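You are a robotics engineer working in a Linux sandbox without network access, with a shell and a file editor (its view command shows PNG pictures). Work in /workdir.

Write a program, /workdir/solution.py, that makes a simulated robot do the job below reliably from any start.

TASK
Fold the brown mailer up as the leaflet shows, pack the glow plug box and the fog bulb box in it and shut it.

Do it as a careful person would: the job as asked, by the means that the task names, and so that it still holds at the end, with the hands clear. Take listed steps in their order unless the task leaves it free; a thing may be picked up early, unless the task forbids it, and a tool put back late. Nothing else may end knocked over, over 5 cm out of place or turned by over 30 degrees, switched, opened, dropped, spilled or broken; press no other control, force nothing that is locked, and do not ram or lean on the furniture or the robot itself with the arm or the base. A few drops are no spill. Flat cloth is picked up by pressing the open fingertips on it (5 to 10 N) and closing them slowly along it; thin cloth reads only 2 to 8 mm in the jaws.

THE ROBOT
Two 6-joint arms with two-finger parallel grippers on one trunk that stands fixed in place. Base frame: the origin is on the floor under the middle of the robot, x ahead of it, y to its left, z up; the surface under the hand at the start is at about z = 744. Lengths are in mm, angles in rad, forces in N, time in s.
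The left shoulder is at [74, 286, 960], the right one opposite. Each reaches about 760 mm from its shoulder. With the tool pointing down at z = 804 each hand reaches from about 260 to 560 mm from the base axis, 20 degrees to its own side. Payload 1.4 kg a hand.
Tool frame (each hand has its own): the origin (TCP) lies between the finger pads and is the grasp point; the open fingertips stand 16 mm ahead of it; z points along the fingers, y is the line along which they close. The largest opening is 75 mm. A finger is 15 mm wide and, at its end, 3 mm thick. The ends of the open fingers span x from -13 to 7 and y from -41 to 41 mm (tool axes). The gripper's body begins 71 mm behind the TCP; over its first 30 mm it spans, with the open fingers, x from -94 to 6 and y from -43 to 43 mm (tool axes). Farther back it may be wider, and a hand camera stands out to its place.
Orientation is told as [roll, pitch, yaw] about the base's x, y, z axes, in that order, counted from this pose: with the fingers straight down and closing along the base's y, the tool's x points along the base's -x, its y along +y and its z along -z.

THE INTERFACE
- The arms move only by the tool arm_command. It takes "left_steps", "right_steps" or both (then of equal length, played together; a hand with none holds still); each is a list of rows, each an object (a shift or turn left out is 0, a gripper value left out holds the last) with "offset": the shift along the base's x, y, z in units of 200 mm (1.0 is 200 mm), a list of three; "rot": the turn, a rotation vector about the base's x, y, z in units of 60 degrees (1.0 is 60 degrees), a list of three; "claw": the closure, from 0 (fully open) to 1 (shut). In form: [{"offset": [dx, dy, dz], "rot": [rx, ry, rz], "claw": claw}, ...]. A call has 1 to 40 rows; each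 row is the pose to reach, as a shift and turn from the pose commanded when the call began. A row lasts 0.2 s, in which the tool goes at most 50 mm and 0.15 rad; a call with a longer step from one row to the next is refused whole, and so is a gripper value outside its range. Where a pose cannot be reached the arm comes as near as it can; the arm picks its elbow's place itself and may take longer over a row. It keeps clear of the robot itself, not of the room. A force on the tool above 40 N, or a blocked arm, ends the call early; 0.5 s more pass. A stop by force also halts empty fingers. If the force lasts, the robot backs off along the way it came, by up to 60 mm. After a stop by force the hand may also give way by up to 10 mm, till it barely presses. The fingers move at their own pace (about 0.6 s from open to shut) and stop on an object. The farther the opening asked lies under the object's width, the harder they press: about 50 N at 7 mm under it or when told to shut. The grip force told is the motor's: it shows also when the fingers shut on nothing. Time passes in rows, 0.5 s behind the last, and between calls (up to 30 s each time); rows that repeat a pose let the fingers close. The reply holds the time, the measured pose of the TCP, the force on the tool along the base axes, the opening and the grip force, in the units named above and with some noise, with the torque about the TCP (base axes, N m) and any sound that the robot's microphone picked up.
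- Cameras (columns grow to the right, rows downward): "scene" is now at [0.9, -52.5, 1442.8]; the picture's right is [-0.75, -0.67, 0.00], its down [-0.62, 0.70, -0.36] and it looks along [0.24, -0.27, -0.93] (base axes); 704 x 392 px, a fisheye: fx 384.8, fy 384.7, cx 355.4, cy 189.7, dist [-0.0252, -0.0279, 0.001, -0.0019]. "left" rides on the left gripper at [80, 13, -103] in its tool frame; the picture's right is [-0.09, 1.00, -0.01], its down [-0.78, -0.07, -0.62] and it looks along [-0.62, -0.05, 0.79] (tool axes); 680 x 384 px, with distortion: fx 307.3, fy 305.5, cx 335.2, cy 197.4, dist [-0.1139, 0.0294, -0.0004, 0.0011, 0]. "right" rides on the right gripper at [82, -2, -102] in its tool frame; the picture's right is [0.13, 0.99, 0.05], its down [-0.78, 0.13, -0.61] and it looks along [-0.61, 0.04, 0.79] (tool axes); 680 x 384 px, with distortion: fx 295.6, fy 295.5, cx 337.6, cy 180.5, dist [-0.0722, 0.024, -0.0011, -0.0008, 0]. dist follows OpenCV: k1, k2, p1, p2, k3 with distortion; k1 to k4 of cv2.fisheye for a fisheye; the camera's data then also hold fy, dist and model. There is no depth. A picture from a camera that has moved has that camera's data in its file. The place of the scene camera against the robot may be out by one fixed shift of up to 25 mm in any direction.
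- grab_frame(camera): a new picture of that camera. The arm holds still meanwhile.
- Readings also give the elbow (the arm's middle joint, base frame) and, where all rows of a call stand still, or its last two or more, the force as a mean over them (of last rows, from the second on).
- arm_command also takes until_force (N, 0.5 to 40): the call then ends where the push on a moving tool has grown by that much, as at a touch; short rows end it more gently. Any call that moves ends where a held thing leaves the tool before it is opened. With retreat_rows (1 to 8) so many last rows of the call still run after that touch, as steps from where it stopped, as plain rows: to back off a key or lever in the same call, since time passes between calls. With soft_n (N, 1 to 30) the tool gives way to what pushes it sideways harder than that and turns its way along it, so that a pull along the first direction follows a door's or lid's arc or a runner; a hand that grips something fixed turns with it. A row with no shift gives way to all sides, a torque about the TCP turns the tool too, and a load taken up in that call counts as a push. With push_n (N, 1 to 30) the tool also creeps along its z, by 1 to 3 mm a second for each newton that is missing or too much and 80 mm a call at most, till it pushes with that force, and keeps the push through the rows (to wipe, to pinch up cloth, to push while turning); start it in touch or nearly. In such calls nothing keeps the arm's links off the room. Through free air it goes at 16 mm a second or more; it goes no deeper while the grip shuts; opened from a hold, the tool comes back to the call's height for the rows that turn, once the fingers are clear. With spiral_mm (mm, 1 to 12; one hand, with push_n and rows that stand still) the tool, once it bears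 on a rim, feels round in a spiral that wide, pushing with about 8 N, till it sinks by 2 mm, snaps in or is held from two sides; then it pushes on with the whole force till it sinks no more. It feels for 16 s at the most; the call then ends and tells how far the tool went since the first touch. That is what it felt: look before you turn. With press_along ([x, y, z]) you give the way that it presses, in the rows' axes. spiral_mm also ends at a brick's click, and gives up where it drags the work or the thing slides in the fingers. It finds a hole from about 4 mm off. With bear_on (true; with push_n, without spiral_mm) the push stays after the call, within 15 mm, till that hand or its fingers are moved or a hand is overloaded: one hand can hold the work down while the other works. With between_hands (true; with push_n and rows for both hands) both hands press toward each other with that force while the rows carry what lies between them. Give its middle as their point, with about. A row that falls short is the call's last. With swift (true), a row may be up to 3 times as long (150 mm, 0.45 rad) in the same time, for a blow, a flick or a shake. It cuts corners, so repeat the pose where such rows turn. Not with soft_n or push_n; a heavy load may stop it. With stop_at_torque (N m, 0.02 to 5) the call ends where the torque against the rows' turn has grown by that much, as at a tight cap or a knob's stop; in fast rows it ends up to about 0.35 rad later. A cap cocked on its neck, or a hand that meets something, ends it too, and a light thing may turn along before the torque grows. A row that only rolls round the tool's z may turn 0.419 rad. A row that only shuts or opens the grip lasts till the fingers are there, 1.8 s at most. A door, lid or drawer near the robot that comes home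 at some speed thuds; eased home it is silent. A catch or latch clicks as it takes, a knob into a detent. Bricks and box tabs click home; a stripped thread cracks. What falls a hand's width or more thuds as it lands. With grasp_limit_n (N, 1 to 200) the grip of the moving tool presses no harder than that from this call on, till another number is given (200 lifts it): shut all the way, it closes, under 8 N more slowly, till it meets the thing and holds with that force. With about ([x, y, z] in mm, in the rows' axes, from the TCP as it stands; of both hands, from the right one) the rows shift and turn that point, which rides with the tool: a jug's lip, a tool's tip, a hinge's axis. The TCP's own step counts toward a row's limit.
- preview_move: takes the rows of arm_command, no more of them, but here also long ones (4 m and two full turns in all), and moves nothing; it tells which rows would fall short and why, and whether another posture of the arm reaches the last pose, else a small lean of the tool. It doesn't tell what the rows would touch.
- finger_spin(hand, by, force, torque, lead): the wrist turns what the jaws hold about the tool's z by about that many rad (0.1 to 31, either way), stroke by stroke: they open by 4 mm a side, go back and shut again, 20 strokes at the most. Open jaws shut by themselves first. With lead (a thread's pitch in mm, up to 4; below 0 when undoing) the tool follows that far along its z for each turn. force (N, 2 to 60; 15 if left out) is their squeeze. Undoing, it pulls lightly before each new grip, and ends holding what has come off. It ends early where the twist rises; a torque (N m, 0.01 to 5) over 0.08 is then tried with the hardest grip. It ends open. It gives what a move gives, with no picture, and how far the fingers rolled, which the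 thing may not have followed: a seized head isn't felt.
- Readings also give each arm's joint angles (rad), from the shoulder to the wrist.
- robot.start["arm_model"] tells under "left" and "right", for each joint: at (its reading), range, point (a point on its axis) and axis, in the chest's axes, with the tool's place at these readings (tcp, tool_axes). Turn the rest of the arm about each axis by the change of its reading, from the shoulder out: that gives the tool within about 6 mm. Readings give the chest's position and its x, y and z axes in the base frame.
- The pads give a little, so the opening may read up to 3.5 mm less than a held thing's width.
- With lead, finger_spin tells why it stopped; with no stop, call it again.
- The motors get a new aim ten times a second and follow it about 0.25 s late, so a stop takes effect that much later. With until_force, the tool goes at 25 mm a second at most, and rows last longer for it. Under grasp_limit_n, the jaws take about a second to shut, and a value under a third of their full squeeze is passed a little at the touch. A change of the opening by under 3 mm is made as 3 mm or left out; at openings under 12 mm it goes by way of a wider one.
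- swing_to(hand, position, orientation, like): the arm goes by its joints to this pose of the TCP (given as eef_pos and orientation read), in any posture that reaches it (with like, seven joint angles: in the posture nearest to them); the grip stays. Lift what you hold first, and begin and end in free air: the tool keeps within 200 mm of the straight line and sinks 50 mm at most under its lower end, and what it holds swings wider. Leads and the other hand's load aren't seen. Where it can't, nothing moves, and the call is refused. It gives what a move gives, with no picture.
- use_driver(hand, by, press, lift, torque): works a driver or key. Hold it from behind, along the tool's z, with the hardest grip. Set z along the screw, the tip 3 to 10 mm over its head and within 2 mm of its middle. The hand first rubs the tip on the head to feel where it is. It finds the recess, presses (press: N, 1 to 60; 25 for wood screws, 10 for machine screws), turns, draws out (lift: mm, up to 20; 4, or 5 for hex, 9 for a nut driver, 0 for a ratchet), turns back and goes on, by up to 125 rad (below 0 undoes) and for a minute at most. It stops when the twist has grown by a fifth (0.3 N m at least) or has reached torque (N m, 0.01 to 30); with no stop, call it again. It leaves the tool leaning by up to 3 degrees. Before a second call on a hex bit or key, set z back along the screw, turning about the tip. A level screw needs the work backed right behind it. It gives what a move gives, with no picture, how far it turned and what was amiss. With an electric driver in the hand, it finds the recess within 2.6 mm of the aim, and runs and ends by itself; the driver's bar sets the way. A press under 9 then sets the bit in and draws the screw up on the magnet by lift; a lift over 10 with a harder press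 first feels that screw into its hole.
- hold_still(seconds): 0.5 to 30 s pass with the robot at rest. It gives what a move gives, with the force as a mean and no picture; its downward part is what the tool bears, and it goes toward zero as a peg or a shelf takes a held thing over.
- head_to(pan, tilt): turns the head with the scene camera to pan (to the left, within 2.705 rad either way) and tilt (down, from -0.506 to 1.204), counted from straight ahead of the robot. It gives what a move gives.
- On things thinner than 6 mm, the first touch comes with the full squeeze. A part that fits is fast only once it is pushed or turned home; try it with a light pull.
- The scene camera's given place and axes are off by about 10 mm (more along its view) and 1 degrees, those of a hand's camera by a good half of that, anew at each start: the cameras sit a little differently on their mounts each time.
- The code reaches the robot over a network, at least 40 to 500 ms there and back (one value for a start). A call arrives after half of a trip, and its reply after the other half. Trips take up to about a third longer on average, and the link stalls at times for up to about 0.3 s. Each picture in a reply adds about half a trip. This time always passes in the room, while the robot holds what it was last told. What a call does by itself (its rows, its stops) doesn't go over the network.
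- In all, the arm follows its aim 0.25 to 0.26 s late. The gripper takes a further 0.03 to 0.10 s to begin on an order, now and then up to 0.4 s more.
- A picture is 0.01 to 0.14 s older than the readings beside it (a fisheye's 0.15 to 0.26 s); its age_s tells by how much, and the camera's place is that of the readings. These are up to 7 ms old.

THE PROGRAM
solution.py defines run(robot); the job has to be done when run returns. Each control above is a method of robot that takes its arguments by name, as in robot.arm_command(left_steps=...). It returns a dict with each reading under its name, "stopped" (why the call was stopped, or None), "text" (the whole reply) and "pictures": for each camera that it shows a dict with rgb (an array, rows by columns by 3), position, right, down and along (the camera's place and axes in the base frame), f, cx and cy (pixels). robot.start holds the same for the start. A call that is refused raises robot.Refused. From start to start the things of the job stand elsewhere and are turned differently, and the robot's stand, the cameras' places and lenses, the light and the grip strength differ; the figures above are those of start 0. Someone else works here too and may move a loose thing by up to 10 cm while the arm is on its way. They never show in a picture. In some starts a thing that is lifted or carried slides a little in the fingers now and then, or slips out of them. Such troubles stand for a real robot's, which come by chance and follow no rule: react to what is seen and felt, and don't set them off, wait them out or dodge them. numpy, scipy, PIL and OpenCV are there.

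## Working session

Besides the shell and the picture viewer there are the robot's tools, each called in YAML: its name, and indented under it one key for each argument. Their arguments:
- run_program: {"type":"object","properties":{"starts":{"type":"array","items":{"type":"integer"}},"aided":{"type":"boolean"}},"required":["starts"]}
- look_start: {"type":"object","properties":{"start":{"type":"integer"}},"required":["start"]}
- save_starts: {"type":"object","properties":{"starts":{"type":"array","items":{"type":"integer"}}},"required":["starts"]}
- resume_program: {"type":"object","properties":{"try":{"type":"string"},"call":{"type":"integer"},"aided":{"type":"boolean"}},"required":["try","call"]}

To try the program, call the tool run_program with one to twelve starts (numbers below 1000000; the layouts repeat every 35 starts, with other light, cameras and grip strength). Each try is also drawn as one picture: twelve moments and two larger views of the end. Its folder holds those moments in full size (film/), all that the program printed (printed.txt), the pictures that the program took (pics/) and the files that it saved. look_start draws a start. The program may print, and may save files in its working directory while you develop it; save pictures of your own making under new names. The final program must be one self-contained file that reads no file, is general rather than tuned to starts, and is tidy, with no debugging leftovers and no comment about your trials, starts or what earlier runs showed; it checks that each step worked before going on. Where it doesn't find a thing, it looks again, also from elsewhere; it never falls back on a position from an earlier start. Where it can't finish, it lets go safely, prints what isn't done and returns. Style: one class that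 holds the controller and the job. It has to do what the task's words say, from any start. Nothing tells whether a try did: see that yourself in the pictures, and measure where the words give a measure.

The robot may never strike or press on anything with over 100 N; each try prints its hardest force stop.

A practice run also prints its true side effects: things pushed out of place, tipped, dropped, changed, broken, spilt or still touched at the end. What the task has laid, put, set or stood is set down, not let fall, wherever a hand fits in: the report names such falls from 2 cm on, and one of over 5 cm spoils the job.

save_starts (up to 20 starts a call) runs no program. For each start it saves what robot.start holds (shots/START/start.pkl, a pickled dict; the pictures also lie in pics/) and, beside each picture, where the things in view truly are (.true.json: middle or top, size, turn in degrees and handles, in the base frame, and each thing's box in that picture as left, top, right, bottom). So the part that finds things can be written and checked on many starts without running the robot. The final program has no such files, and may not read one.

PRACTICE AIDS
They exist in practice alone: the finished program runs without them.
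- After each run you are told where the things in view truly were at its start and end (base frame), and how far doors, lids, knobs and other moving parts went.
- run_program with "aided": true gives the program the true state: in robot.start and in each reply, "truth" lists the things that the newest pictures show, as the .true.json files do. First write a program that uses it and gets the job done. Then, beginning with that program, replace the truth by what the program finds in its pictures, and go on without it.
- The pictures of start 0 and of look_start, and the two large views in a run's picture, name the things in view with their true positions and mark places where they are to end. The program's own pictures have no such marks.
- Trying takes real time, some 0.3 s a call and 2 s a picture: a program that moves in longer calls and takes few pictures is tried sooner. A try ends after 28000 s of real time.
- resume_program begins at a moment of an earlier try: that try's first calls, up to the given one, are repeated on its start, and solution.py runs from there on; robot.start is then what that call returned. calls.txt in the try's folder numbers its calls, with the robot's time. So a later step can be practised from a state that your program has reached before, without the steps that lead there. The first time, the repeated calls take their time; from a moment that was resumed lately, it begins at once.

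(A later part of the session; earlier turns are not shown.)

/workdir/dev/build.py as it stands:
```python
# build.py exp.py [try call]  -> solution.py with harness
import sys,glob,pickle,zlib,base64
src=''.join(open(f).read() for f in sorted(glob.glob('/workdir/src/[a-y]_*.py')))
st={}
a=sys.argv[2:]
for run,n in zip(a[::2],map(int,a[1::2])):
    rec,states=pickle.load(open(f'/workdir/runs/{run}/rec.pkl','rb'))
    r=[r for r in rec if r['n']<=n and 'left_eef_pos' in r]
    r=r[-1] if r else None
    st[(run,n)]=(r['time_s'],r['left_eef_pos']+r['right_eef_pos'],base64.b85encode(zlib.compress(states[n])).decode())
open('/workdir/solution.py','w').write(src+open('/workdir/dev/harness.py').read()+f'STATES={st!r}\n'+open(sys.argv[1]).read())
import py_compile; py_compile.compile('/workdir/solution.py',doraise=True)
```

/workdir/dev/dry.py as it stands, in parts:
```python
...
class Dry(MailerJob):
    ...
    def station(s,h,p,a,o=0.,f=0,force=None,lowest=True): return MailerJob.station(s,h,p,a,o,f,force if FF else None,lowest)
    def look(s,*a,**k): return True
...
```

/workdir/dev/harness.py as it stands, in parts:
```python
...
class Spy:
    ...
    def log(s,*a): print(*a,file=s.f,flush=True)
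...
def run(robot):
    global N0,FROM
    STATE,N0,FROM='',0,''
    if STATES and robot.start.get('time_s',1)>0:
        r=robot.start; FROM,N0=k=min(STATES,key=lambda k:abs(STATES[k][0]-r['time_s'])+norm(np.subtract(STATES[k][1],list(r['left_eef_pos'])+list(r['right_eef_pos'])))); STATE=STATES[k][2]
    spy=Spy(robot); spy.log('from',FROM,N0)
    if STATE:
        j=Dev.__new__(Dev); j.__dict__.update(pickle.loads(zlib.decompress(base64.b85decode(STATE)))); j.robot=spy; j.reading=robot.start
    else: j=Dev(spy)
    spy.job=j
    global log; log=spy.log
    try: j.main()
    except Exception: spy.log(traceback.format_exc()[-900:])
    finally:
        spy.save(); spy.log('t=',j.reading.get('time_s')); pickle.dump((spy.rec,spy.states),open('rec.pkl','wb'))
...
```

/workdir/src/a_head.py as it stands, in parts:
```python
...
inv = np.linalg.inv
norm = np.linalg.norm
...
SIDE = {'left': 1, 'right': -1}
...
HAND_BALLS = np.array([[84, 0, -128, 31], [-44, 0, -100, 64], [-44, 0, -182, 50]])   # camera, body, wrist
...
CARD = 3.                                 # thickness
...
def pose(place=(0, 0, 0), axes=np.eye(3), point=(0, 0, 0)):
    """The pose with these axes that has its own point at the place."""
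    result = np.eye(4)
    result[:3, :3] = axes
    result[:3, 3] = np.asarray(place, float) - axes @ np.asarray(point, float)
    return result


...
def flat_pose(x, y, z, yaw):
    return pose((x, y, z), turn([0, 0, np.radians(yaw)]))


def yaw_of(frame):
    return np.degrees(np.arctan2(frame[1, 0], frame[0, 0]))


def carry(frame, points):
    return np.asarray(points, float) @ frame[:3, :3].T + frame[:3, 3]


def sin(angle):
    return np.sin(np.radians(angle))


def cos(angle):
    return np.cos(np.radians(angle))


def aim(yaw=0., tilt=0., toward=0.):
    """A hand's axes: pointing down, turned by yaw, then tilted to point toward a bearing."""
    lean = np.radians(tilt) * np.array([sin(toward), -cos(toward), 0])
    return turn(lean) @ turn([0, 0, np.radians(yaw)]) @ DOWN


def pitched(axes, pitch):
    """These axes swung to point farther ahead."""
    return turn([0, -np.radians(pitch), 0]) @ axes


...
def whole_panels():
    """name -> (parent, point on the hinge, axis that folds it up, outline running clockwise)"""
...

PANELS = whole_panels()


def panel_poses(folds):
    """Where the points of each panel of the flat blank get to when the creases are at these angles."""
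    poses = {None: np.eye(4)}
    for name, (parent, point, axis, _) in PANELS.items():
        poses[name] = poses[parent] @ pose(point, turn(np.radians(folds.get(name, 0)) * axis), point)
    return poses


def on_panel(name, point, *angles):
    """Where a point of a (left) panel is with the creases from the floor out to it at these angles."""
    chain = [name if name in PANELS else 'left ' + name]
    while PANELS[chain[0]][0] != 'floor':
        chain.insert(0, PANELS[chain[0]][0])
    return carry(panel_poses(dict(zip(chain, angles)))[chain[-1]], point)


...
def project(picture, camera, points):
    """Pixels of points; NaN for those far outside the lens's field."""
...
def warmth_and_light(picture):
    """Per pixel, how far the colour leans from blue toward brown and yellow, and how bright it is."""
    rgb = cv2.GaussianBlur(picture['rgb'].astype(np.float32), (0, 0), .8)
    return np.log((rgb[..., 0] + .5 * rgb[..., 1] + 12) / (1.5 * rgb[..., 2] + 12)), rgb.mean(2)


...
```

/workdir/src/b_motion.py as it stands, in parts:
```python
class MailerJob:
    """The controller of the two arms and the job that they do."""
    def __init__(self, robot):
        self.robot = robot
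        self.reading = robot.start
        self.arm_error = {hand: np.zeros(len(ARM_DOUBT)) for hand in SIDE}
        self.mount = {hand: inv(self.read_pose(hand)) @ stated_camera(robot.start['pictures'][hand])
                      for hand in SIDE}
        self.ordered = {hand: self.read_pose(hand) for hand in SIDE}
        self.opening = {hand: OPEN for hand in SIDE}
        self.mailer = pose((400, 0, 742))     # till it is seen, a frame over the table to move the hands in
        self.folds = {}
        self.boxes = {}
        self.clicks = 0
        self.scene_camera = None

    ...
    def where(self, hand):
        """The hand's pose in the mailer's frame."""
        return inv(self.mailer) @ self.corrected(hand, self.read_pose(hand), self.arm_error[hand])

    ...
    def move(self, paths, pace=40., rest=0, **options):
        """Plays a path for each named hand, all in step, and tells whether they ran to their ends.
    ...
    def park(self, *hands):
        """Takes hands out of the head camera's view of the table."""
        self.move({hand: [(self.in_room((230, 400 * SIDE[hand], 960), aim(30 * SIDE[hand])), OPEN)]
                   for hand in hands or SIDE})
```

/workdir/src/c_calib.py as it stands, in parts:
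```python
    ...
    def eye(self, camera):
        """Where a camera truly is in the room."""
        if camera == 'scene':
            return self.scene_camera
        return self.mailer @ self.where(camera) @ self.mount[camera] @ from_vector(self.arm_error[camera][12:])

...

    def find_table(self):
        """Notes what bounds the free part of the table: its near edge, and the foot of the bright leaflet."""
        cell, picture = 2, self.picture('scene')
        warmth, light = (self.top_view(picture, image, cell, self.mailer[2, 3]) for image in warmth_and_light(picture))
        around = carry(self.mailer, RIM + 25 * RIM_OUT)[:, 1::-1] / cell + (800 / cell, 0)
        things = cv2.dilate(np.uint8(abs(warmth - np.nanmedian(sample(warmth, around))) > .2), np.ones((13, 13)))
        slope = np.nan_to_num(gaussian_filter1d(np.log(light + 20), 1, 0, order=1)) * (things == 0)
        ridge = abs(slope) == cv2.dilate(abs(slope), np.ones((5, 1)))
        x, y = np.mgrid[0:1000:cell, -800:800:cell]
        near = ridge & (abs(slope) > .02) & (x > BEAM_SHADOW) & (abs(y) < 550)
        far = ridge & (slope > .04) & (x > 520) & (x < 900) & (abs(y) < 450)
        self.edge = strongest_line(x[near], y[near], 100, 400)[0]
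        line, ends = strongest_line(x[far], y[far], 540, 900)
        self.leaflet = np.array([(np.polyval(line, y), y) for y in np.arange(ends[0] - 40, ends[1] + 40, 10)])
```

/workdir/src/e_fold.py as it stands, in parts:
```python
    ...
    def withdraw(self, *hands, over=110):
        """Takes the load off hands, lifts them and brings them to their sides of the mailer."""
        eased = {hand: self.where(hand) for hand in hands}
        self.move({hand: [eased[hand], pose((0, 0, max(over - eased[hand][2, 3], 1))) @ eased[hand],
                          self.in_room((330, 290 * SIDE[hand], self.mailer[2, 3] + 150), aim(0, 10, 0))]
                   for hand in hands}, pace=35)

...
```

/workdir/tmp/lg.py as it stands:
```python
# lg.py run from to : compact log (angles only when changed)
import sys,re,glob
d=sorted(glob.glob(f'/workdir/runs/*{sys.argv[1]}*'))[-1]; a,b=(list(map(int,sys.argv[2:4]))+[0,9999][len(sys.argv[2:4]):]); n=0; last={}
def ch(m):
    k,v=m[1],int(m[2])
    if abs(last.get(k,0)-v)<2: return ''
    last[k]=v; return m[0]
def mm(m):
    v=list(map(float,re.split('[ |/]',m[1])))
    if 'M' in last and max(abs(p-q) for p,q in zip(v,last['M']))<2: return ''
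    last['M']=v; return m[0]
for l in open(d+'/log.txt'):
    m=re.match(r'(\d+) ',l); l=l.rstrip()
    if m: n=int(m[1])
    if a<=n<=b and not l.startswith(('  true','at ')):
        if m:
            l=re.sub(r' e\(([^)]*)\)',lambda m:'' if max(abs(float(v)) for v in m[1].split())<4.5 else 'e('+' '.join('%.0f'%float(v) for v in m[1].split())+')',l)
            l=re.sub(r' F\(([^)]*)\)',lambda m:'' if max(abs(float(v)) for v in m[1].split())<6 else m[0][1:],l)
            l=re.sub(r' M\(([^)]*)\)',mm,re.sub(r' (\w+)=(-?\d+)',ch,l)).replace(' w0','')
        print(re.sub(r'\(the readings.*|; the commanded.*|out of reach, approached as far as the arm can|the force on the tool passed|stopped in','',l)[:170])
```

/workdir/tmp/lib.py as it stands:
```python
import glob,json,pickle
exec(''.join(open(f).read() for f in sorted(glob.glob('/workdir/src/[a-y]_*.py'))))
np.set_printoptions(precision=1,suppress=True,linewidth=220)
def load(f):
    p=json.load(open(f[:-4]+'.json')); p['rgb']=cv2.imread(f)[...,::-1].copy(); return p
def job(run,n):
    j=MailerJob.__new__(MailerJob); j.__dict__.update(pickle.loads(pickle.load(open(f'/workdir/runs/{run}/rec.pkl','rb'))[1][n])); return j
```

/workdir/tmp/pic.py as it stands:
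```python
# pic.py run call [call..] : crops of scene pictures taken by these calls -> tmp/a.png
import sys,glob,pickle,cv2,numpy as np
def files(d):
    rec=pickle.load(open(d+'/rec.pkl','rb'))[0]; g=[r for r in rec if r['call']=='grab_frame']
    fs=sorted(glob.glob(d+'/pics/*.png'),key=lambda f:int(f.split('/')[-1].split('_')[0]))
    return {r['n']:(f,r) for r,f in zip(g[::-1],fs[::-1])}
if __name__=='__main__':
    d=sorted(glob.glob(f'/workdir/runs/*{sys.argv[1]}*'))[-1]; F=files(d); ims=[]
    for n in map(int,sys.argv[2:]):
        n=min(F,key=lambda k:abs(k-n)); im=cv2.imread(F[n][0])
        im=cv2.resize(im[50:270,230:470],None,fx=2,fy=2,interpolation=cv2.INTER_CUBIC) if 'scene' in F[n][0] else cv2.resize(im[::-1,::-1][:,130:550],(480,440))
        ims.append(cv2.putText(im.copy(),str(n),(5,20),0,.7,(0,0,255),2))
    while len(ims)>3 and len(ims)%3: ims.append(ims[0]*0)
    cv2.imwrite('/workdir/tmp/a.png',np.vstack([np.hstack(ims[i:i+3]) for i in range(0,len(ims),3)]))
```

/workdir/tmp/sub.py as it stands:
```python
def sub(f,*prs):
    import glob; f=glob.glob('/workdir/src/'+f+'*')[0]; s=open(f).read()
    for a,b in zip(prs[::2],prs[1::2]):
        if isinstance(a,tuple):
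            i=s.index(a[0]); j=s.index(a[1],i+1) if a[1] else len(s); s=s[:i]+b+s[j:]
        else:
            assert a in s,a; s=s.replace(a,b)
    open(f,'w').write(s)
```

```bash
cd /workdir && cat > tmp/t.py <<'E'
from sub import sub
sub('g_', ("    def on_lid", "    def square_wing"), '', ("    def shut_lid", None),
'''    def over_corner(self, rise, angle, press=0., gap=0.):
        """The left hand's station astride the corner of lid and flap, with the lid at a rise from the level."""
        pitch, outward = np.interp(rise, (20, 90), (36, -2)), np.array([sin(rise), 0, cos(rise)])
        near, corner = (on_panel('flap', (x, 0, -gap), 90, 90 - rise, bend) for x, bend in ((250, angle), (220, 0)))
        near -= 4 * np.array([sin(pitch), 0, -cos(pitch)])
        force = press * (min(3.5, sin(rise) / max(cos(rise), .1)) * np.cross((0, 1, 0), outward) - outward)
        return self.station('left', near, pitched(aim(-90, 30, -90), pitch), (corner - near) @ outward / sin(rise + pitch),
                            -1, force, lowest=False)

    def on_lid(self, rise, press, pitch=12., opening=62., off=0.):
        """The left hand's station with its far finger on the lid."""
        place = on_panel('lid', (190, 0, -4 - off), 90, 90 - rise)
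        return self.station('left', place, pitched(aim(-90, 30, -90), pitch), opening, 1, (0, 0, -press), lowest=False)

    def shut_lid(self):
        """Wedges the lid's corner into the jaws, which bends the flap in, steers it behind the front wall and presses."""
        start, flap = 90 - self.folds['lid'], self.folds['flap']
        above, opening = self.over_corner(start, flap, gap=12)
        self.move({'left': [(pose((0, y, z)) @ above, opening) for y, z in ((150, 35), (0, 35), (0, 0))]})
        self.move({'left': [self.over_corner(start, angle, press) for angle, press in np.linspace((flap, 0), (120, 2), 6)]}, pace=7)
        for part in np.array_split(np.linspace(start, 18, 12), 4):
            self.move({'left': [self.over_corner(rise, 122, 2) for rise in part]}, pace=7)
            self.folds.update(lid=90 - part[-1], flap=122)
        self.move({'left': [self.on_lid(17, 3, 20, 44), self.on_lid(15, 4)]}, pace=8)
        self.move({'left': [self.on_lid(rise, press) for rise, press in ((8, 6), (0, 6), (0, 12), (0, 12), (0, 0))]
                   + [self.on_lid(0, 0, off=25)]}, pace=6)
        self.folds.update(lid=90, flap=90)
        self.withdraw('left')

''')
sub('e_',"        for _ in range(5):\n            self.move({'left': [self.behind_flap","        for _ in range(8):\n            self.move({'left': [self.behind_flap")
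E
cd tmp && python3 t.py && cd .. ; python3 dev/dry.py 395,440 0 "{'back':90,'front':90,'lid':0,'flap':66,'left wing':90,'right wing':90}" "log=print;s.move({h:[s.by_lid(h,(180,165,-5),48)] for h in SIDE});s.shut_lid();[print(r,a,s.over_corner(r,a)[0][:3,3].round(),round(s.over_corner(r,a)[1]),carry(s.over_corner(r,a)[0],(0,-s.over_corner(r,a)[1]/2,0)).round()) for r,a in ((90,66),(90,90),(90,122),(60,122),(18,122))]"
cat > tmp/e.py <<'E'
class Dev(MailerJob):
    def main(s):
        s.shut_lid(); s.look(); s.park(); s.look()
E
python3 dev/build.py tmp/e.py 078_start46 302 078_start36 318 078_start67 303 078_start62 330 078_start49 310; for s in 62 49; do grep -A1 "# shut_lid" runs/078_start$s/log.txt | cut -c1-20; done
```

```text
X 395.0
90 66 [ 44.   1. 181.] 28 [ 30.   1. 182.]
90 90 [ 42.   1. 169.] 31 [ 27.   1. 170.]
90 122 [ 44.   1. 153.] 28 [ 30.   1. 154.]
60 122 [ -2.   1. 131.] 28 [-15.   1. 128.]
18 122 [-32.   1.  71.] 31 [-45.   1.  62.]
 2 shut_lid l.finger~flap 7@6/8
90 66 [ 44.   1. 181.] 28 [ 30.   1. 182.]
90 90 [ 42.   1. 169.] 31 [ 27.   1. 170.]
90 122 [ 44.   1. 153.] 28 [ 30.   1. 154.]
60 122 [ -2.   1. 131.] 28 [-15.   1. 128.]
18 122 [-32.   1.  71.] 31 [-45.   1.  62.]
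X 440.0
90 66 [ 44.   1. 181.] 28 [ 30.   1. 182.]
90 90 [ 42.   1. 169.] 31 [ 27.   1. 170.]
90 122 [ 44.   1. 153.] 28 [ 30.   1. 154.]
60 122 [ -2.   1. 131.] 28 [-15.   1. 128.]
18 122 [-32.   1.  71.] 31 [-45.   1.  62.]
 1 shut_lid l room 4@2/9
 2 shut_lid l.finger~flap 7@8/9
90 66 [ 44.   1. 181.] 28 [ 30.   1. 182.]
90 90 [ 42.   1. 169.] 31 [ 27.   1. 170.]
90 122 [ 44.   1. 153.] 28 [ 30.   1. 154.]
60 122 [ -2.   1. 131.] 28 [-15.   1. 128.]
18 122 [-32.   1.  71.] 31 [-45.   1.  62.]
FF 1 shut_lid l room 4@2/9
# shut_lid
331 l(35 1 206) e(-1
# shut_lid
311 l(43 1 205) e(1.
```

```bash
cd /workdir && cat > tmp/t.py <<'E'
from sub import sub
sub('g_', ("        return self.station('left', near,", "    def on_lid"),
'''        opening = (corner - near) @ outward / sin(rise + pitch) + np.interp(angle, (102, 120), (9, 0))
        return self.station('left', near, pitched(aim(-90, 30, -90), pitch), opening, -1, force, lowest=False)

''')
E
cd tmp && python3 t.py && cd .. ; python3 dev/build.py tmp/e.py 078_start46 302 078_start36 318 078_start67 303 078_start62 330 078_start49 310
```

```text
(no output)
```

resume_program:
  try: "078_start46"
  call: 302
  aided: true

```text
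start 46: the program ran to its end; ended at 740 s after 12 calls; force stops 0; side effects: none; picture: runs/079_start46/film.png
truly, at the start (base frame, mm): brown mailer middle [488.0, -73.0, 734.0], turned 25.0 degrees; glow plug box middle [489.0, 276.0, 746.0], turned 76.0 degrees; brown mailer inside top [487.0, -69.0, 735.0], turned 25.0 degrees; fog bulb box middle [549.0, -307.0, 746.0], turned -48.0 degrees; brown mailer left lid wing middle [323.0, 34.0, 734.0], turned to 0.0 degrees (shut 90.0, open 0.0); brown mailer tuck flap middle [388.0, 148.0, 734.0], turned to -0.0 degrees (shut 90.0, open 0.0); brown mailer lid middle [420.0, 77.0, 734.0], turned to -0.0 degrees (shut 90.0, open 0.0); brown mailer left back ear middle [345.0, -48.0, 734.0], turned to 0.0 degrees (shut 90.0, open 0.0); brown mailer back wall middle [454.0, 3.0, 734.0], turned to -0.0 degrees (shut 90.0, open 0.0); brown mailer right lid wing middle [516.0, 122.0, 734.0], turned to 0.0 degrees (shut 90.0, open 0.0); brown mailer left outer wall middle [374.0, -124.0, 734.0], turned to -0.0 degrees (shut 90.0, open 0.0); brown mailer left wall top middle [347.0, -137.0, 734.0], turned to 0.0 degrees (shut 90.0, open 0.0); brown mailer right back ear middle [563.0, 51.0, 734.0], turned to 0.0 degrees (shut 90.0, open 0.0); brown mailer left inner wall middle [321.0, -149.0, 734.0], turned to 0.0 degrees (shut 90.0, open 0.0); brown mailer right outer wall middle [602.0, -21.0, 734.0], turned to -0.0 degrees (shut 90.0, open 0.0); brown mailer left front ear middle [413.0, -197.0, 734.0], turned to -0.0 degrees (shut 90.0, open 0.0)
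truly, at the end (base frame, mm): brown mailer middle [461.0, 8.0, 734.0], turned -97.0 degrees; glow plug box middle [477.0, 25.0, 749.0], turned -96.0 degrees; fog bulb box middle [459.0, -50.0, 749.0], turned -9.0 degrees; brown mailer right wall top middle [450.0, -86.0, 787.0], turned to 81.2 degrees (shut 90.0, open 0.0); brown mailer left front ear middle [441.0, 107.0, 759.0], turned to 89.5 degrees (shut 90.0, open 0.0); brown mailer left wall top middle [473.0, 103.0, 787.0], turned to 83.9 degrees (shut 90.0, open 0.0); brown mailer right outer wall middle [450.0, -89.0, 761.0], turned to 89.5 degrees (shut 90.0, open 0.0); brown mailer right inner wall middle [450.0, -82.0, 762.0], turned to 97.9 degrees (shut 90.0, open 0.0); brown mailer right lid wing middle [451.0, -77.0, 765.0], turned to 93.9 degrees (shut 90.0, open 0.0); brown mailer left outer wall middle [473.0, 106.0, 761.0], turned to 89.5 degrees (shut 90.0, open 0.0); brown mailer left inner wall middle [472.0, 99.0, 762.0], turned to 95.2 degrees (shut 90.0, open 0.0); brown mailer left lid wing middle [472.0, 95.0, 765.0], turned to 88.8 degrees (shut 90.0, open 0.0); brown mailer right back ear middle [481.0, -90.0, 758.0], turned to 89.5 degrees (shut 90.0, open 0.0)
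truly, parts that move: brown mailer left lid wing turns from 90 (shut) to 0 (open) degrees: 0 at the start, 0 to 172 on the way, 88.8 at the end; brown mailer tuck flap turns from 90 (shut) to 0 (open) degrees: -0 at the start, -1.5 to 131.8 on the way, 88.4 at the end; brown mailer lid turns from 90 (shut) to 0 (open) degrees: -0 at the start, -10.9 to 91.1 on the way, 91.1 at the end; brown mailer left back ear turns from 90 (shut) to 0 (open) degrees: 0 at the start, -2.8 to 172 on the way, 89.5 at the end; brown mailer back wall turns from 90 (shut) to 0 (open) degrees: -0 at the start, -0.4 to 91.5 on the way, 91.3 at the end; brown mailer right lid wing turns from 90 (shut) to 0 (open) degrees: 0 at the start, -1.4 to 172 on the way, 93.9 at the end; brown mailer left outer wall turns from 90 (shut) to 0 (open) degrees: -0 at the start, -0 to 90.6 on the way, 89.5 at the end; brown mailer left wall top turns from 90 (shut) to 0 (open) degrees: 0 at the start, 0 to 98.4 on the way, 83.9 at the end
```

```bash
cd /workdir; python3 tmp/lg.py 079_
```

```text
from 078_start46 302
303 l(61 1 194) w46 M(8 7 0|0/0) B=91 lbe=90 llw=86 lwt=84 L=-2 rbe=90 rfe=90 riw=98 rlw=94 row=90 rwt=81 T=69
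304 l(35 9 145)e(-0 -0 6) w28 F=90 L=10 T=118
305 l(17 10 136)e(7 -7 5) w28 liw=95 L=12 T=132
306 l(-10 7 122)e(13 -6 8) w28 L=26
307 l(-29 5 96)e(9 -5 8) w28 lfe=90 llw=88 low=90 L=50
308 l(-37 5 65)e(8 -5 9) w29 M(12 5 0|1/0) L=73 T=126
309 l(-60 7 66)e(11 -4 6) w62 M(10 6 0|0/0) L=75 T=100
310 l(-54 1 78) w62 M(7 7 0|0/0) L=91 T=88
311 l(-157 270 150) w62
313 l(-270 366 228) w74 r(-170 -428 228) w75
t= 740.3
```

```bash
cd /workdir
sed -i 's/(120, 2), 6)/(118, 2), 6)/; s/self.over_corner(rise, 122, 2)/self.over_corner(rise, 120, 2)/; s/(102, 120), (9, 0)/(102, 118), (9, 0)/' src/g_lid.py
cat > dev/data.py <<'E'
# collects looks of aided runs -> tmp/looks.pkl
import sys; sys.path[:0]=['/workdir/tmp']
from lib import *
from pic import files
out=[]
for d in sorted(sum((glob.glob(f'/workdir/runs/{r}*') for r in sys.argv[1:]),[])):
    rec,states=pickle.load(open(d+'/rec.pkl','rb')); stage={}; cur='-'
    for l in open(d+'/log.txt'):
        if l[0]=='#': cur=l[2:].strip()
        elif l[0].isdigit(): stage[int(l.split()[0])]=cur
    for n,(f,r) in sorted(files(d).items()):
        if r['cam']!='scene' or n-1 not in states: continue
        a,b=pickle.loads(states[n-1]),pickle.loads(states[n])
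        if 't2w' not in a: continue
        T={t['name'].replace('brown mailer','').strip() or 'M':t for t in r.get('truth',[])}
        rd=[q for q in rec if q['n']<n and 'left_eef_pos' in q]
        if not rd or not T: continue
        out.append(dict(run=d.split('/')[-1],n=n,f=f,before=a,after=b,T=T,reading={k:v for k,v in rd[-1].items() if k!='truth'},stage=stage.get(max([k for k in stage if k<n],default=0),'-')))
pickle.dump(out,open('/workdir/tmp/looks.pkl','wb')); print(len(out))
E
python3 dev/data.py 071_start20 071_start34 075 076 077 078 079; python3 - <<'E'
import pickle,cv2,numpy as np
L=pickle.load(open('/workdir/tmp/looks.pkl','rb'))
S=[l for l in L if l['run']=='078_start49' and l['stage'] not in('make_room','-')]
print([(l['n'],l['stage']) for l in S])
ims=[cv2.putText(cv2.imread(l['f'])[50:290,210:490].copy(),str(l['n']),(3,14),0,.5,(0,0,255),1) for l in S]
while len(ims)%6: ims.append(ims[0]*0)
cv2.imwrite('/workdir/tmp/a.png',np.vstack([np.hstack(ims[i:i+6]) for i in range(0,len(ims),6)]))
E
```

```text
466
[(88, 'raise_front'), (106, 'raise_front'), (110, 'raise_back'), (122, 'raise_back'), (123, 'raise_back'), (128, 'square_up'), (129, 'square_up'), (145, 'set_back'), (146, 'set_back'), (150, 'fold_ears'), (166, 'fold_ears'), (170, 'fold_ears'), (174, 'fold_ears'), (190, 'fold_ears'), (191, 'fold_ears'), (192, 'fold_ears'), (196, 'roll_sides'), (207, 'roll_sides'), (219, 'roll_sides'), (223, 'roll_sides'), (238, 'roll_sides'), (240, 'pack'), (241, 'pack'), (249, 'pack'), (262, 'pack'), (268, 'pack'), (272, 'fold_lid'), (283, 'fold_lid'), (294, 'fold_lid'), (306, 'fold_lid'), (310, 'fold_lid'), (316, 'shut_lid'), (318, 'shut_lid')]
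```

View /workdir/tmp/a.png

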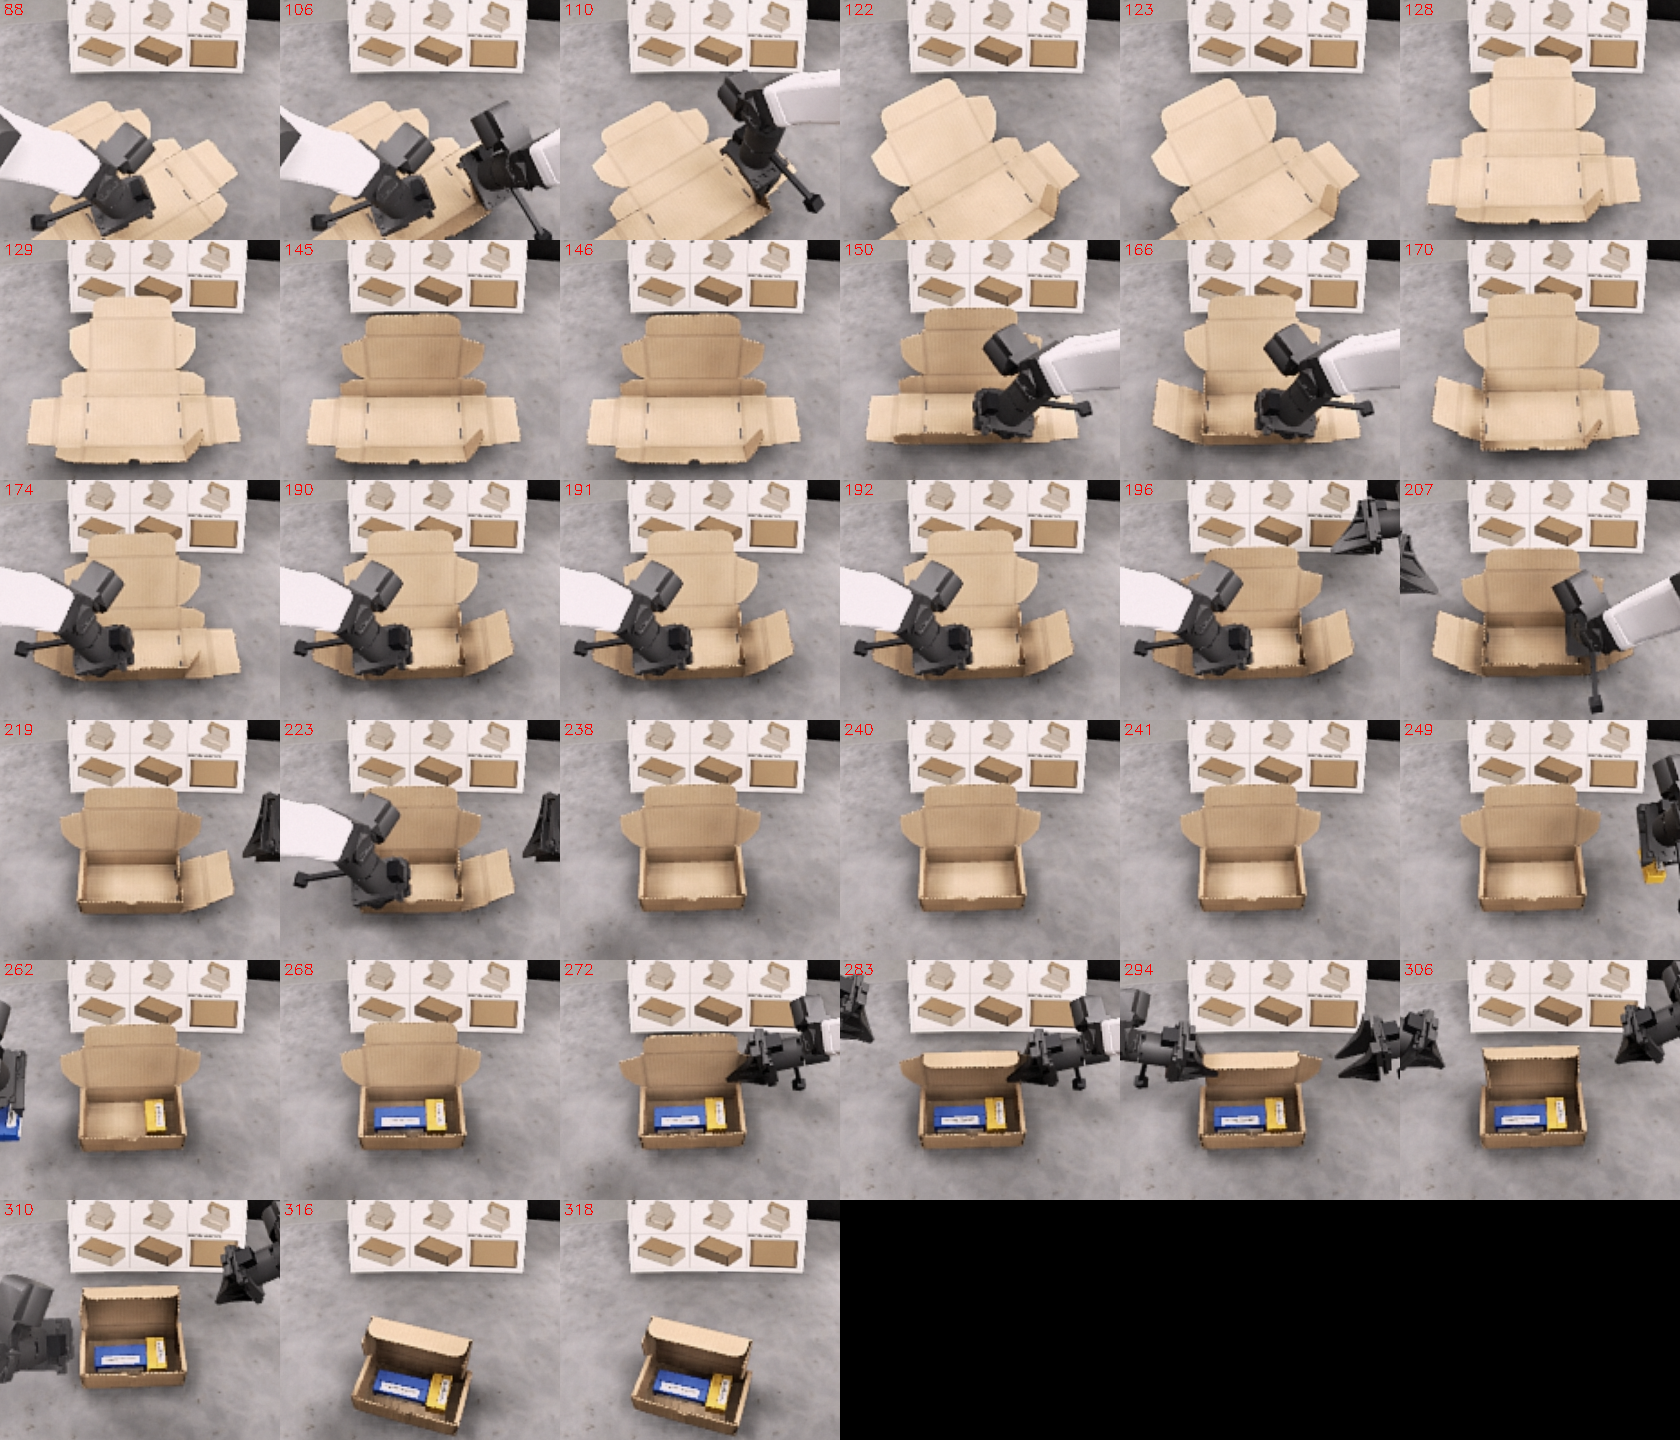

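```bash
cd /workdir && cat > src/a_track.py <<'E'

def mailer_outlines(picture, camera, state):
    """The pixels of each panel's corners, farthest panel first. The state holds x, y, yaw and the creases' angles."""
    poses, camera = panel_poses(dict(zip(CREASES, state[3:]))), inv(flat_pose(*state[:2], 0, state[2])) @ camera
    corners = [carry(poses[name], slab) for name, slab in SLABS.items()]
    pixels = np.split(np.nan_to_num(project(picture, camera, np.vstack(corners))), np.cumsum([len(slab) for slab in corners]))
    distances = [norm(slab.mean(0) - camera[:3, 3]) - 5 * slab[:, 2].mean() for slab in corners]
    return [(number + 1, pixels[number]) for number in np.argsort(distances)[::-1]]


def paint(outlines, colours, window):
    """A window of the picture, three times as fine, with each panel in its colour."""
    rows, columns = window
    image = np.full((3 * (rows.stop - rows.start), 3 * (columns.stop - columns.start), len(colours[0])), 0, np.uint8)
    for number, pixels in outlines:
        hull = cv2.convexHull(np.int32(16 * (3 * (pixels - (columns.start, rows.start)) + 1)))
        cv2.fillConvexPoly(image, hull, colours[number].tolist(), shift=4)
    return image


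def window_around(outlines, margin, shape):
    pixels = np.vstack([pixels for _, pixels in outlines])[:, ::-1]
    first = np.clip(pixels.min(0) - margin, 0, np.subtract(shape, 8)).astype(int)
    return tuple(map(slice, first, np.clip(pixels.max(0) + margin, first + 8, shape).astype(int)))


def fit_mailer(picture, camera, seen, known, start, expected):
    """Moves and folds a drawing of the mailer till it looks like what is seen: per pixel, card or not, and its shade.

    Gives the state, its cost, and the share of the mailer's area in which the two silhouettes differ."""
    def outlines(state):
        return mailer_outlines(picture, camera, state)

    def shaded(state):
        labels = paint(outlines(state), np.arange(len(SLABS) + 1)[:, None], window)[1::3, 1::3].ravel()
        card, shade = (np.bincount(labels, layer.ravel(), len(SLABS) + 1) for layer in cv2.split(seen))
        return np.c_[0 * card + 255, 255 * (shade + .5) / (card + 1)]

    def differences(state, colours, blur):
        drawn = cv2.resize(paint(outlines(state), colours, window), known.shape[::-1], interpolation=cv2.INTER_AREA)
        miss = cv2.transform(np.float32(drawn) / 255 - seen, np.array([[1, 0], [-1, 2.]]))
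        return cv2.GaussianBlur(miss * known[..., None], (0, 0), blur)[::2, ::2].ravel() * 2

    def cost(state):
        return (differences(state, shaded(state), 1.2) ** 2).sum() + SURPRISE * np.log1p(((state - expected) / STATE_DOUBT) ** 2).sum()

    def refined(state, blurs):
        units = np.eye(len(state))
        for blur in blurs:
            colours = shaded(state)
            misses = differences(state, colours, blur)
            slopes = np.array([(differences(state + nudge * unit, colours, blur) - misses) / nudge
                               for nudge, unit in zip(STATE_NUDGE, units)])
            pull = SURPRISE / (STATE_DOUBT ** 2 + (state - expected) ** 2)
            state = state - np.linalg.solve(slopes @ slopes.T + np.diag(pull), slopes @ misses + pull * (state - expected))
        return state

    window = window_around(outlines(start) + outlines(start * (np.arange(len(start)) < 3)), 30, known.shape)
    seen, known = seen[window], known[window]
    state = start
    for blurs in ((4, 3, 2), (2, 1.5, 1.2, 1.2)):
        for crease in range(3, len(state)):
            state = min([state] + [np.where(np.arange(len(state)) == crease, angle, state) for angle in range(0, 101, 15)], key=cost)
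        state = refined(state, blurs)
    unlike = abs(differences(state, shaded(state), 1.2)[::2]) > 1.3
    return state, cost(state), unlike.sum() * 36 / (paint(outlines(state), np.ones((len(SLABS) + 1, 1)), window).sum() + 1)

E
cat > tmp/t.py <<'E'
from sub import sub
sub('a_h', "PANELS = whole_panels()\n", '''PANELS = whole_panels()
CREASES = list(PANELS)[1:]
SLABS = {name: np.array([(x, y, z) for x, y in panel[3] for z in (0, CARD)]) for name, panel in PANELS.items()}
# For the mailer's x, y, yaw and creases: what moves it by about a pixel, and how far it may be from what is expected.
STATE_NUDGE = np.array([1.5, 1.5, .6] + [{'back': .5, 'lid': .7, 'outer': 1}.get(name.split()[-1], 2.5) for name in CREASES])
STATE_DOUBT = np.array([60, 60, 30] + [20] * len(CREASES))
SURPRISE = 30                             # so many pixels outweigh an expectation
''')
sub('c_', "    def find_table(self):", '''    def hidden(self, picture):
        """The pixels of the head camera that the arms may cover."""
        mask = np.zeros(picture['rgb'].shape[:2], np.uint8)
        for hand in SIDE:
            tip = self.mailer @ self.where(hand)
            camera, body, wrist = np.c_[carry(tip, HAND_BALLS[:, :3]), HAND_BALLS[:, 3] + 4]
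            joint = wrist + (0, 0, 50, 50)
            for ends in (((*tip[:3, 3], self.opening[hand] / 2 + 12), body), (body, wrist), (camera, wrist), (joint, joint),
                         (joint - (0, 0, 0, 40), (*self.reading[hand + '_elbow'], 65))):
                for *place, radius in np.linspace(*ends, 8):
                    pixel = np.nan_to_num(project(picture, self.scene_camera, place), nan=-999)
                    cv2.circle(mask, np.int32(pixel), int(picture['f'] * radius / norm(place - self.scene_camera[:3, 3])), 1, -1)
        return mask > 0

    def look(self):
        """Finds where the mailer lies and how far each crease is folded."""
        picture = self.picture('scene')
        camera = pose((0, 0, -self.mailer[2, 3])) @ self.scene_camera
        expected = np.array([*self.mailer[:2, 3], yaw_of(self.mailer), *(self.folds.get(name, 0) for name in CREASES)])
        card, shade = card_and_shade(picture)
        known = np.float32(((card > .95) | ~self.hidden(picture)) & ((card < .05) | ~self.backdrop))
        seen = cv2.merge([card, card * shade])
        state, cost, unlike = fit_mailer(picture, camera, seen, known, expected, expected)
        self.mailer = flat_pose(*state[:2], self.mailer[2, 3], state[2])
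        self.folds = dict(zip(CREASES, state[3:]))
        return state, cost, unlike, seen, known

    def find_table(self):''')
sub('a_t', "def mailer_outlines", '''def card_and_shade(picture):
    """Per pixel of the head camera, how surely it shows card and how light that is, both from 0 to 1."""
    warmth, light = warmth_and_light(picture)
    middle = np.s_[120:320, 200:500]
    warmth = warmth - np.percentile(warmth[middle], 35)
    warm = warmth[middle] > .15
    level, usual = (np.percentile([*image[middle][warm], least], 35) for image, least in ((warmth, .3), (light, 100)))
    return np.float32(np.clip(2 * warmth / level - .5, 0, 1)), np.float32(np.clip(.5 + .7 * np.log((light + 5) / usual), 0, 1))


def mailer_outlines''')
E
cd tmp && python3 t.py && cd .. && cat > dev/trk.py <<'E'
# offline tracker test: python3 dev/trk.py filter [step] -> tmp/trk.pkl
import sys,time,os; os.environ['OMP_NUM_THREADS']=os.environ['OPENBLAS_NUM_THREADS']='1'; sys.path[:0]=['/workdir/tmp']
from lib import *
cv2.setNumThreads(1)
LONG={k:{'front':'front wall','back':'back wall','flap':'tuck flap'}.get(k,k.replace('outer','outer wall').replace('inner','inner wall').replace('top','wall top').replace('wing','lid wing')) for k in PANELS}
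L=pickle.load(open('/workdir/tmp/looks.pkl','rb'))
L=[l for l in L if not np.array_equal(l['before']['mailer'],l['after']['mailer']) or l['before']['folds']!=l['after']['folds']]
def state_of(d): return np.array([*d['mailer'][:2,3],yaw_of(d['mailer']),*(d['folds'].get(k,0) for k in CREASES)])
def backdrop(run,C={}):
    if run not in C:
        l=[l for l in L if l['run'].split('_')[1]==run.split('_')[1]][0]; p=load(l['f']); a=l['after']
        m=paint(mailer_outlines(p,pose((0,0,-a['mailer'][2,3]))@a['scene_camera'],state_of(a)),np.ones((18,1)),np.s_[0:392,0:704])[1::3,1::3,0]
        C[run]=cv2.dilate(np.uint8((card_and_shade(p)[0]>.3)&(cv2.dilate(m,np.ones((13,13)))==0)),np.ones((5,5)))>0
    return C[run]
def one(l,keep=False,off=None):
    j=MailerJob.__new__(MailerJob); j.__dict__.update(pickle.loads(pickle.dumps(l['before']))); j.reading=l['reading']; p=load(l['f']); j.picture=lambda c:p
    j.backdrop=backdrop(l['run'])
    if off is not None: off(j)
    t=time.process_time(); r=j.look(); t=time.process_time()-t
    e=state_of(j.__dict__)-state_of(l['after']); e[2]=(e[2]+180)%360-180; e[3:][[LONG[k] not in l['T'] for k in CREASES]]=np.nan
    return (e,r[1],r[2],t)+((j,p,r) if keep else ())
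def show(ls,off=None):
    ims=[]
    for l in ls:
        e,c,u,t,j,p,r=one(l,True,off); print(l['run'],l['n'],e,'%.0f %.3f'%(c,u))
        im=p['rgb'][...,::-1]*(.55+.45*r[4][...,None]); im=cv2.resize(np.uint8(im[50:310,200:500]),None,fx=2,fy=2,interpolation=cv2.INTER_CUBIC)
        for _,px in mailer_outlines(p,pose((0,0,-j.mailer[2,3]))@j.scene_camera,r[0]): cv2.polylines(im,[np.int32(16*(2*(px[1::2]-(200,50))+.5))],True,(255,0,0),1,cv2.LINE_AA,4)
        ims.append(im)
    while len(ims)%3: ims.append(ims[0]*0)
    cv2.imwrite('/workdir/tmp/a.png',np.vstack([np.hstack(ims[i:i+3]) for i in range(0,len(ims),3)]))
def pick(run,*ns): return [l for l in L if run in l['run'] and l['n'] in ns]
NAMES='x y yaw'.split()+[''.join(w[0] for w in k.split()) if ' ' in k else k[:4] for k in CREASES]
def report(S,R):
    import warnings; warnings.simplefilter('ignore')
    E=np.array([r[0] for r in R]); print(' '*15,' '.join('%5s'%k for k in NAMES),'time %.1f'%np.mean([r[3] for r in R]))
    for st in dict.fromkeys(l['stage'] for l in S):
        i=[k for k,l in enumerate(S) if l['stage']==st]
        print('%-11s%4d'%(st,len(i)),' '.join('%5.1f'%v for v in np.nanmax(abs(E[i]),0)),'u %.3f'%max(R[k][2] for k in i))
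    print('%-15s'%'median',' '.join('%5.1f'%v for v in np.nanmedian(E,0))); print('%-15s'%'90%',' '.join('%5.1f'%v for v in np.nanpercentile(abs(E),90,0)))
if __name__=='__main__':
    from multiprocessing import Pool
    S=[l for l in L if re.search(sys.argv[1],l['run']+l['stage'])][::int((sys.argv+[1])[2])]
    R=Pool(2).map(one,S); pickle.dump(([(l['run'],l['n'],l['stage']) for l in S],R),open('/workdir/tmp/trk.pkl','wb')); report(S,R)
E
time python3 dev/trk.py 078_start49
```

```text
                    x     y   yaw  fron  back   lid  flap   lfe   rfe   lbe   rbe    lo    ro    lt    rt    li    ri    lw    rw time 1.4
make_room     4   2.6   0.6   0.4   6.3   0.8   0.8   1.2   2.9   1.3   1.2   nan   3.6   1.1   1.6   1.4   2.8   2.5   4.1   nan u 0.003
raise_front   2   3.7   1.0   0.3   1.2   2.5   0.0   nan   2.0   3.2   1.9   0.6   2.9   0.7   6.4   0.0   5.7   0.0   0.0   nan u 0.002
raise_back    2   1.5   0.6   0.4   4.2   1.2   3.3   3.2   2.6   0.1   1.4   1.1   0.3   1.1   0.4   1.4   1.8   0.3   3.3   0.1 u 0.002
square_up     1   0.3   0.1   0.4   5.7   nan   nan   nan   0.7   1.6   0.6   0.3   0.1   1.0   2.5   1.0   2.5   1.0   2.1   nan u 0.001
set_back      1   0.2   0.2   0.5   nan   nan   nan   nan   0.1   1.4   0.5   1.5   0.9   1.0   3.0   2.6   3.1   1.9   2.2   2.1 u 0.001
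fold_ears     5   3.0   1.4   0.4   2.7   3.7   2.8   nan   1.8   2.9   3.4   2.2   2.6   2.1   0.2   3.0   5.2   3.4   0.8   1.0 u 0.000
roll_sides    5   2.0   1.7   1.1   5.3   2.7   3.9   3.6   1.6  12.9   1.5   4.3   0.3   1.7   5.2   1.6   6.8  14.7   2.2   3.0 u 0.000
pack          3   1.6   1.0   0.5  12.6   0.3   8.8   2.7   nan   2.5   1.0   2.3   1.5   0.8   6.4  11.6   6.2  12.5   4.4   1.0 u 0.099
fold_lid      5   0.8   1.3   0.2   9.2   6.3  11.0   7.1   nan   2.5   1.5   nan   2.0   1.1   7.2  11.9   7.4  12.1   8.1   6.9 u 0.146
shut_lid      1  60.4   5.2   3.8 103.2   nan   nan  18.6   nan  11.6  15.3   nan   7.9   6.0   1.3   8.7   1.3   3.3   3.3   1.9 u 0.180
median           -1.5  -0.2  -0.3  -2.7   0.9  -0.3  -2.4   0.0   0.1   0.0   0.2   0.1   0.3  -1.5  -1.4  -2.0  -2.2   0.0  -0.0
90%               2.9   1.5   0.7   8.9   4.4   8.6   7.1   2.6   3.9   1.8   2.3   2.9   1.4   6.7  11.4   6.8  11.9   6.0   2.4
real	0m24.137s
user	0m40.300s
sys	0m0.290s
```

```bash
cd /workdir
cd dev && python3 -c "
from trk import *
show(pick('078_start49',88,196,219,268,306,316))"
```

```text
078_start49 88 [-2.7  0.8  0.  -1.2  2.5 -0.   nan  2.   0.5  0.  -0.6  2.1  0.2  2.9  nan  3.9  nan  0.   nan] 526 0.002
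078_start49 196 [-2.   1.3 -1.1 -3.5 -2.5  2.7  nan -0.   0.2  0.   nan -0.3  nan -0.1  nan -0.  -1.9  0.   0.1] 381 0.000
078_start49 219 [-1.5  0.2 -0.7 -3.9  nan -0.7  3.6  1.6  2.2  nan  2.3  0.3  1.7  3.7  0.6  nan  0.   nan -3. ] 357 0.000
078_start49 268 [ -1.4  -1.   -0.   12.6   nan  -8.8   nan   nan  -1.2   1.    nan  -0.7   0.3  -6.4 -10.6  -6.2 -12.5  -4.4  -1. ] 1779 0.099
078_start49 306 [  0.2  -1.3   0.1   nan   nan  -8.6  -3.8   nan   0.2   0.2   nan  -1.1   1.   -7.  -11.9  -7.2 -11.2  -6.3   1.7] 2630 0.146
078_start49 316 [  60.4   -5.2    3.8 -103.2    nan    nan   18.6    nan  -11.6  -15.3    nan    7.9   -6.    -1.3   -8.7   -1.3   -3.3    3.3    1.9] 3460 0.180
```

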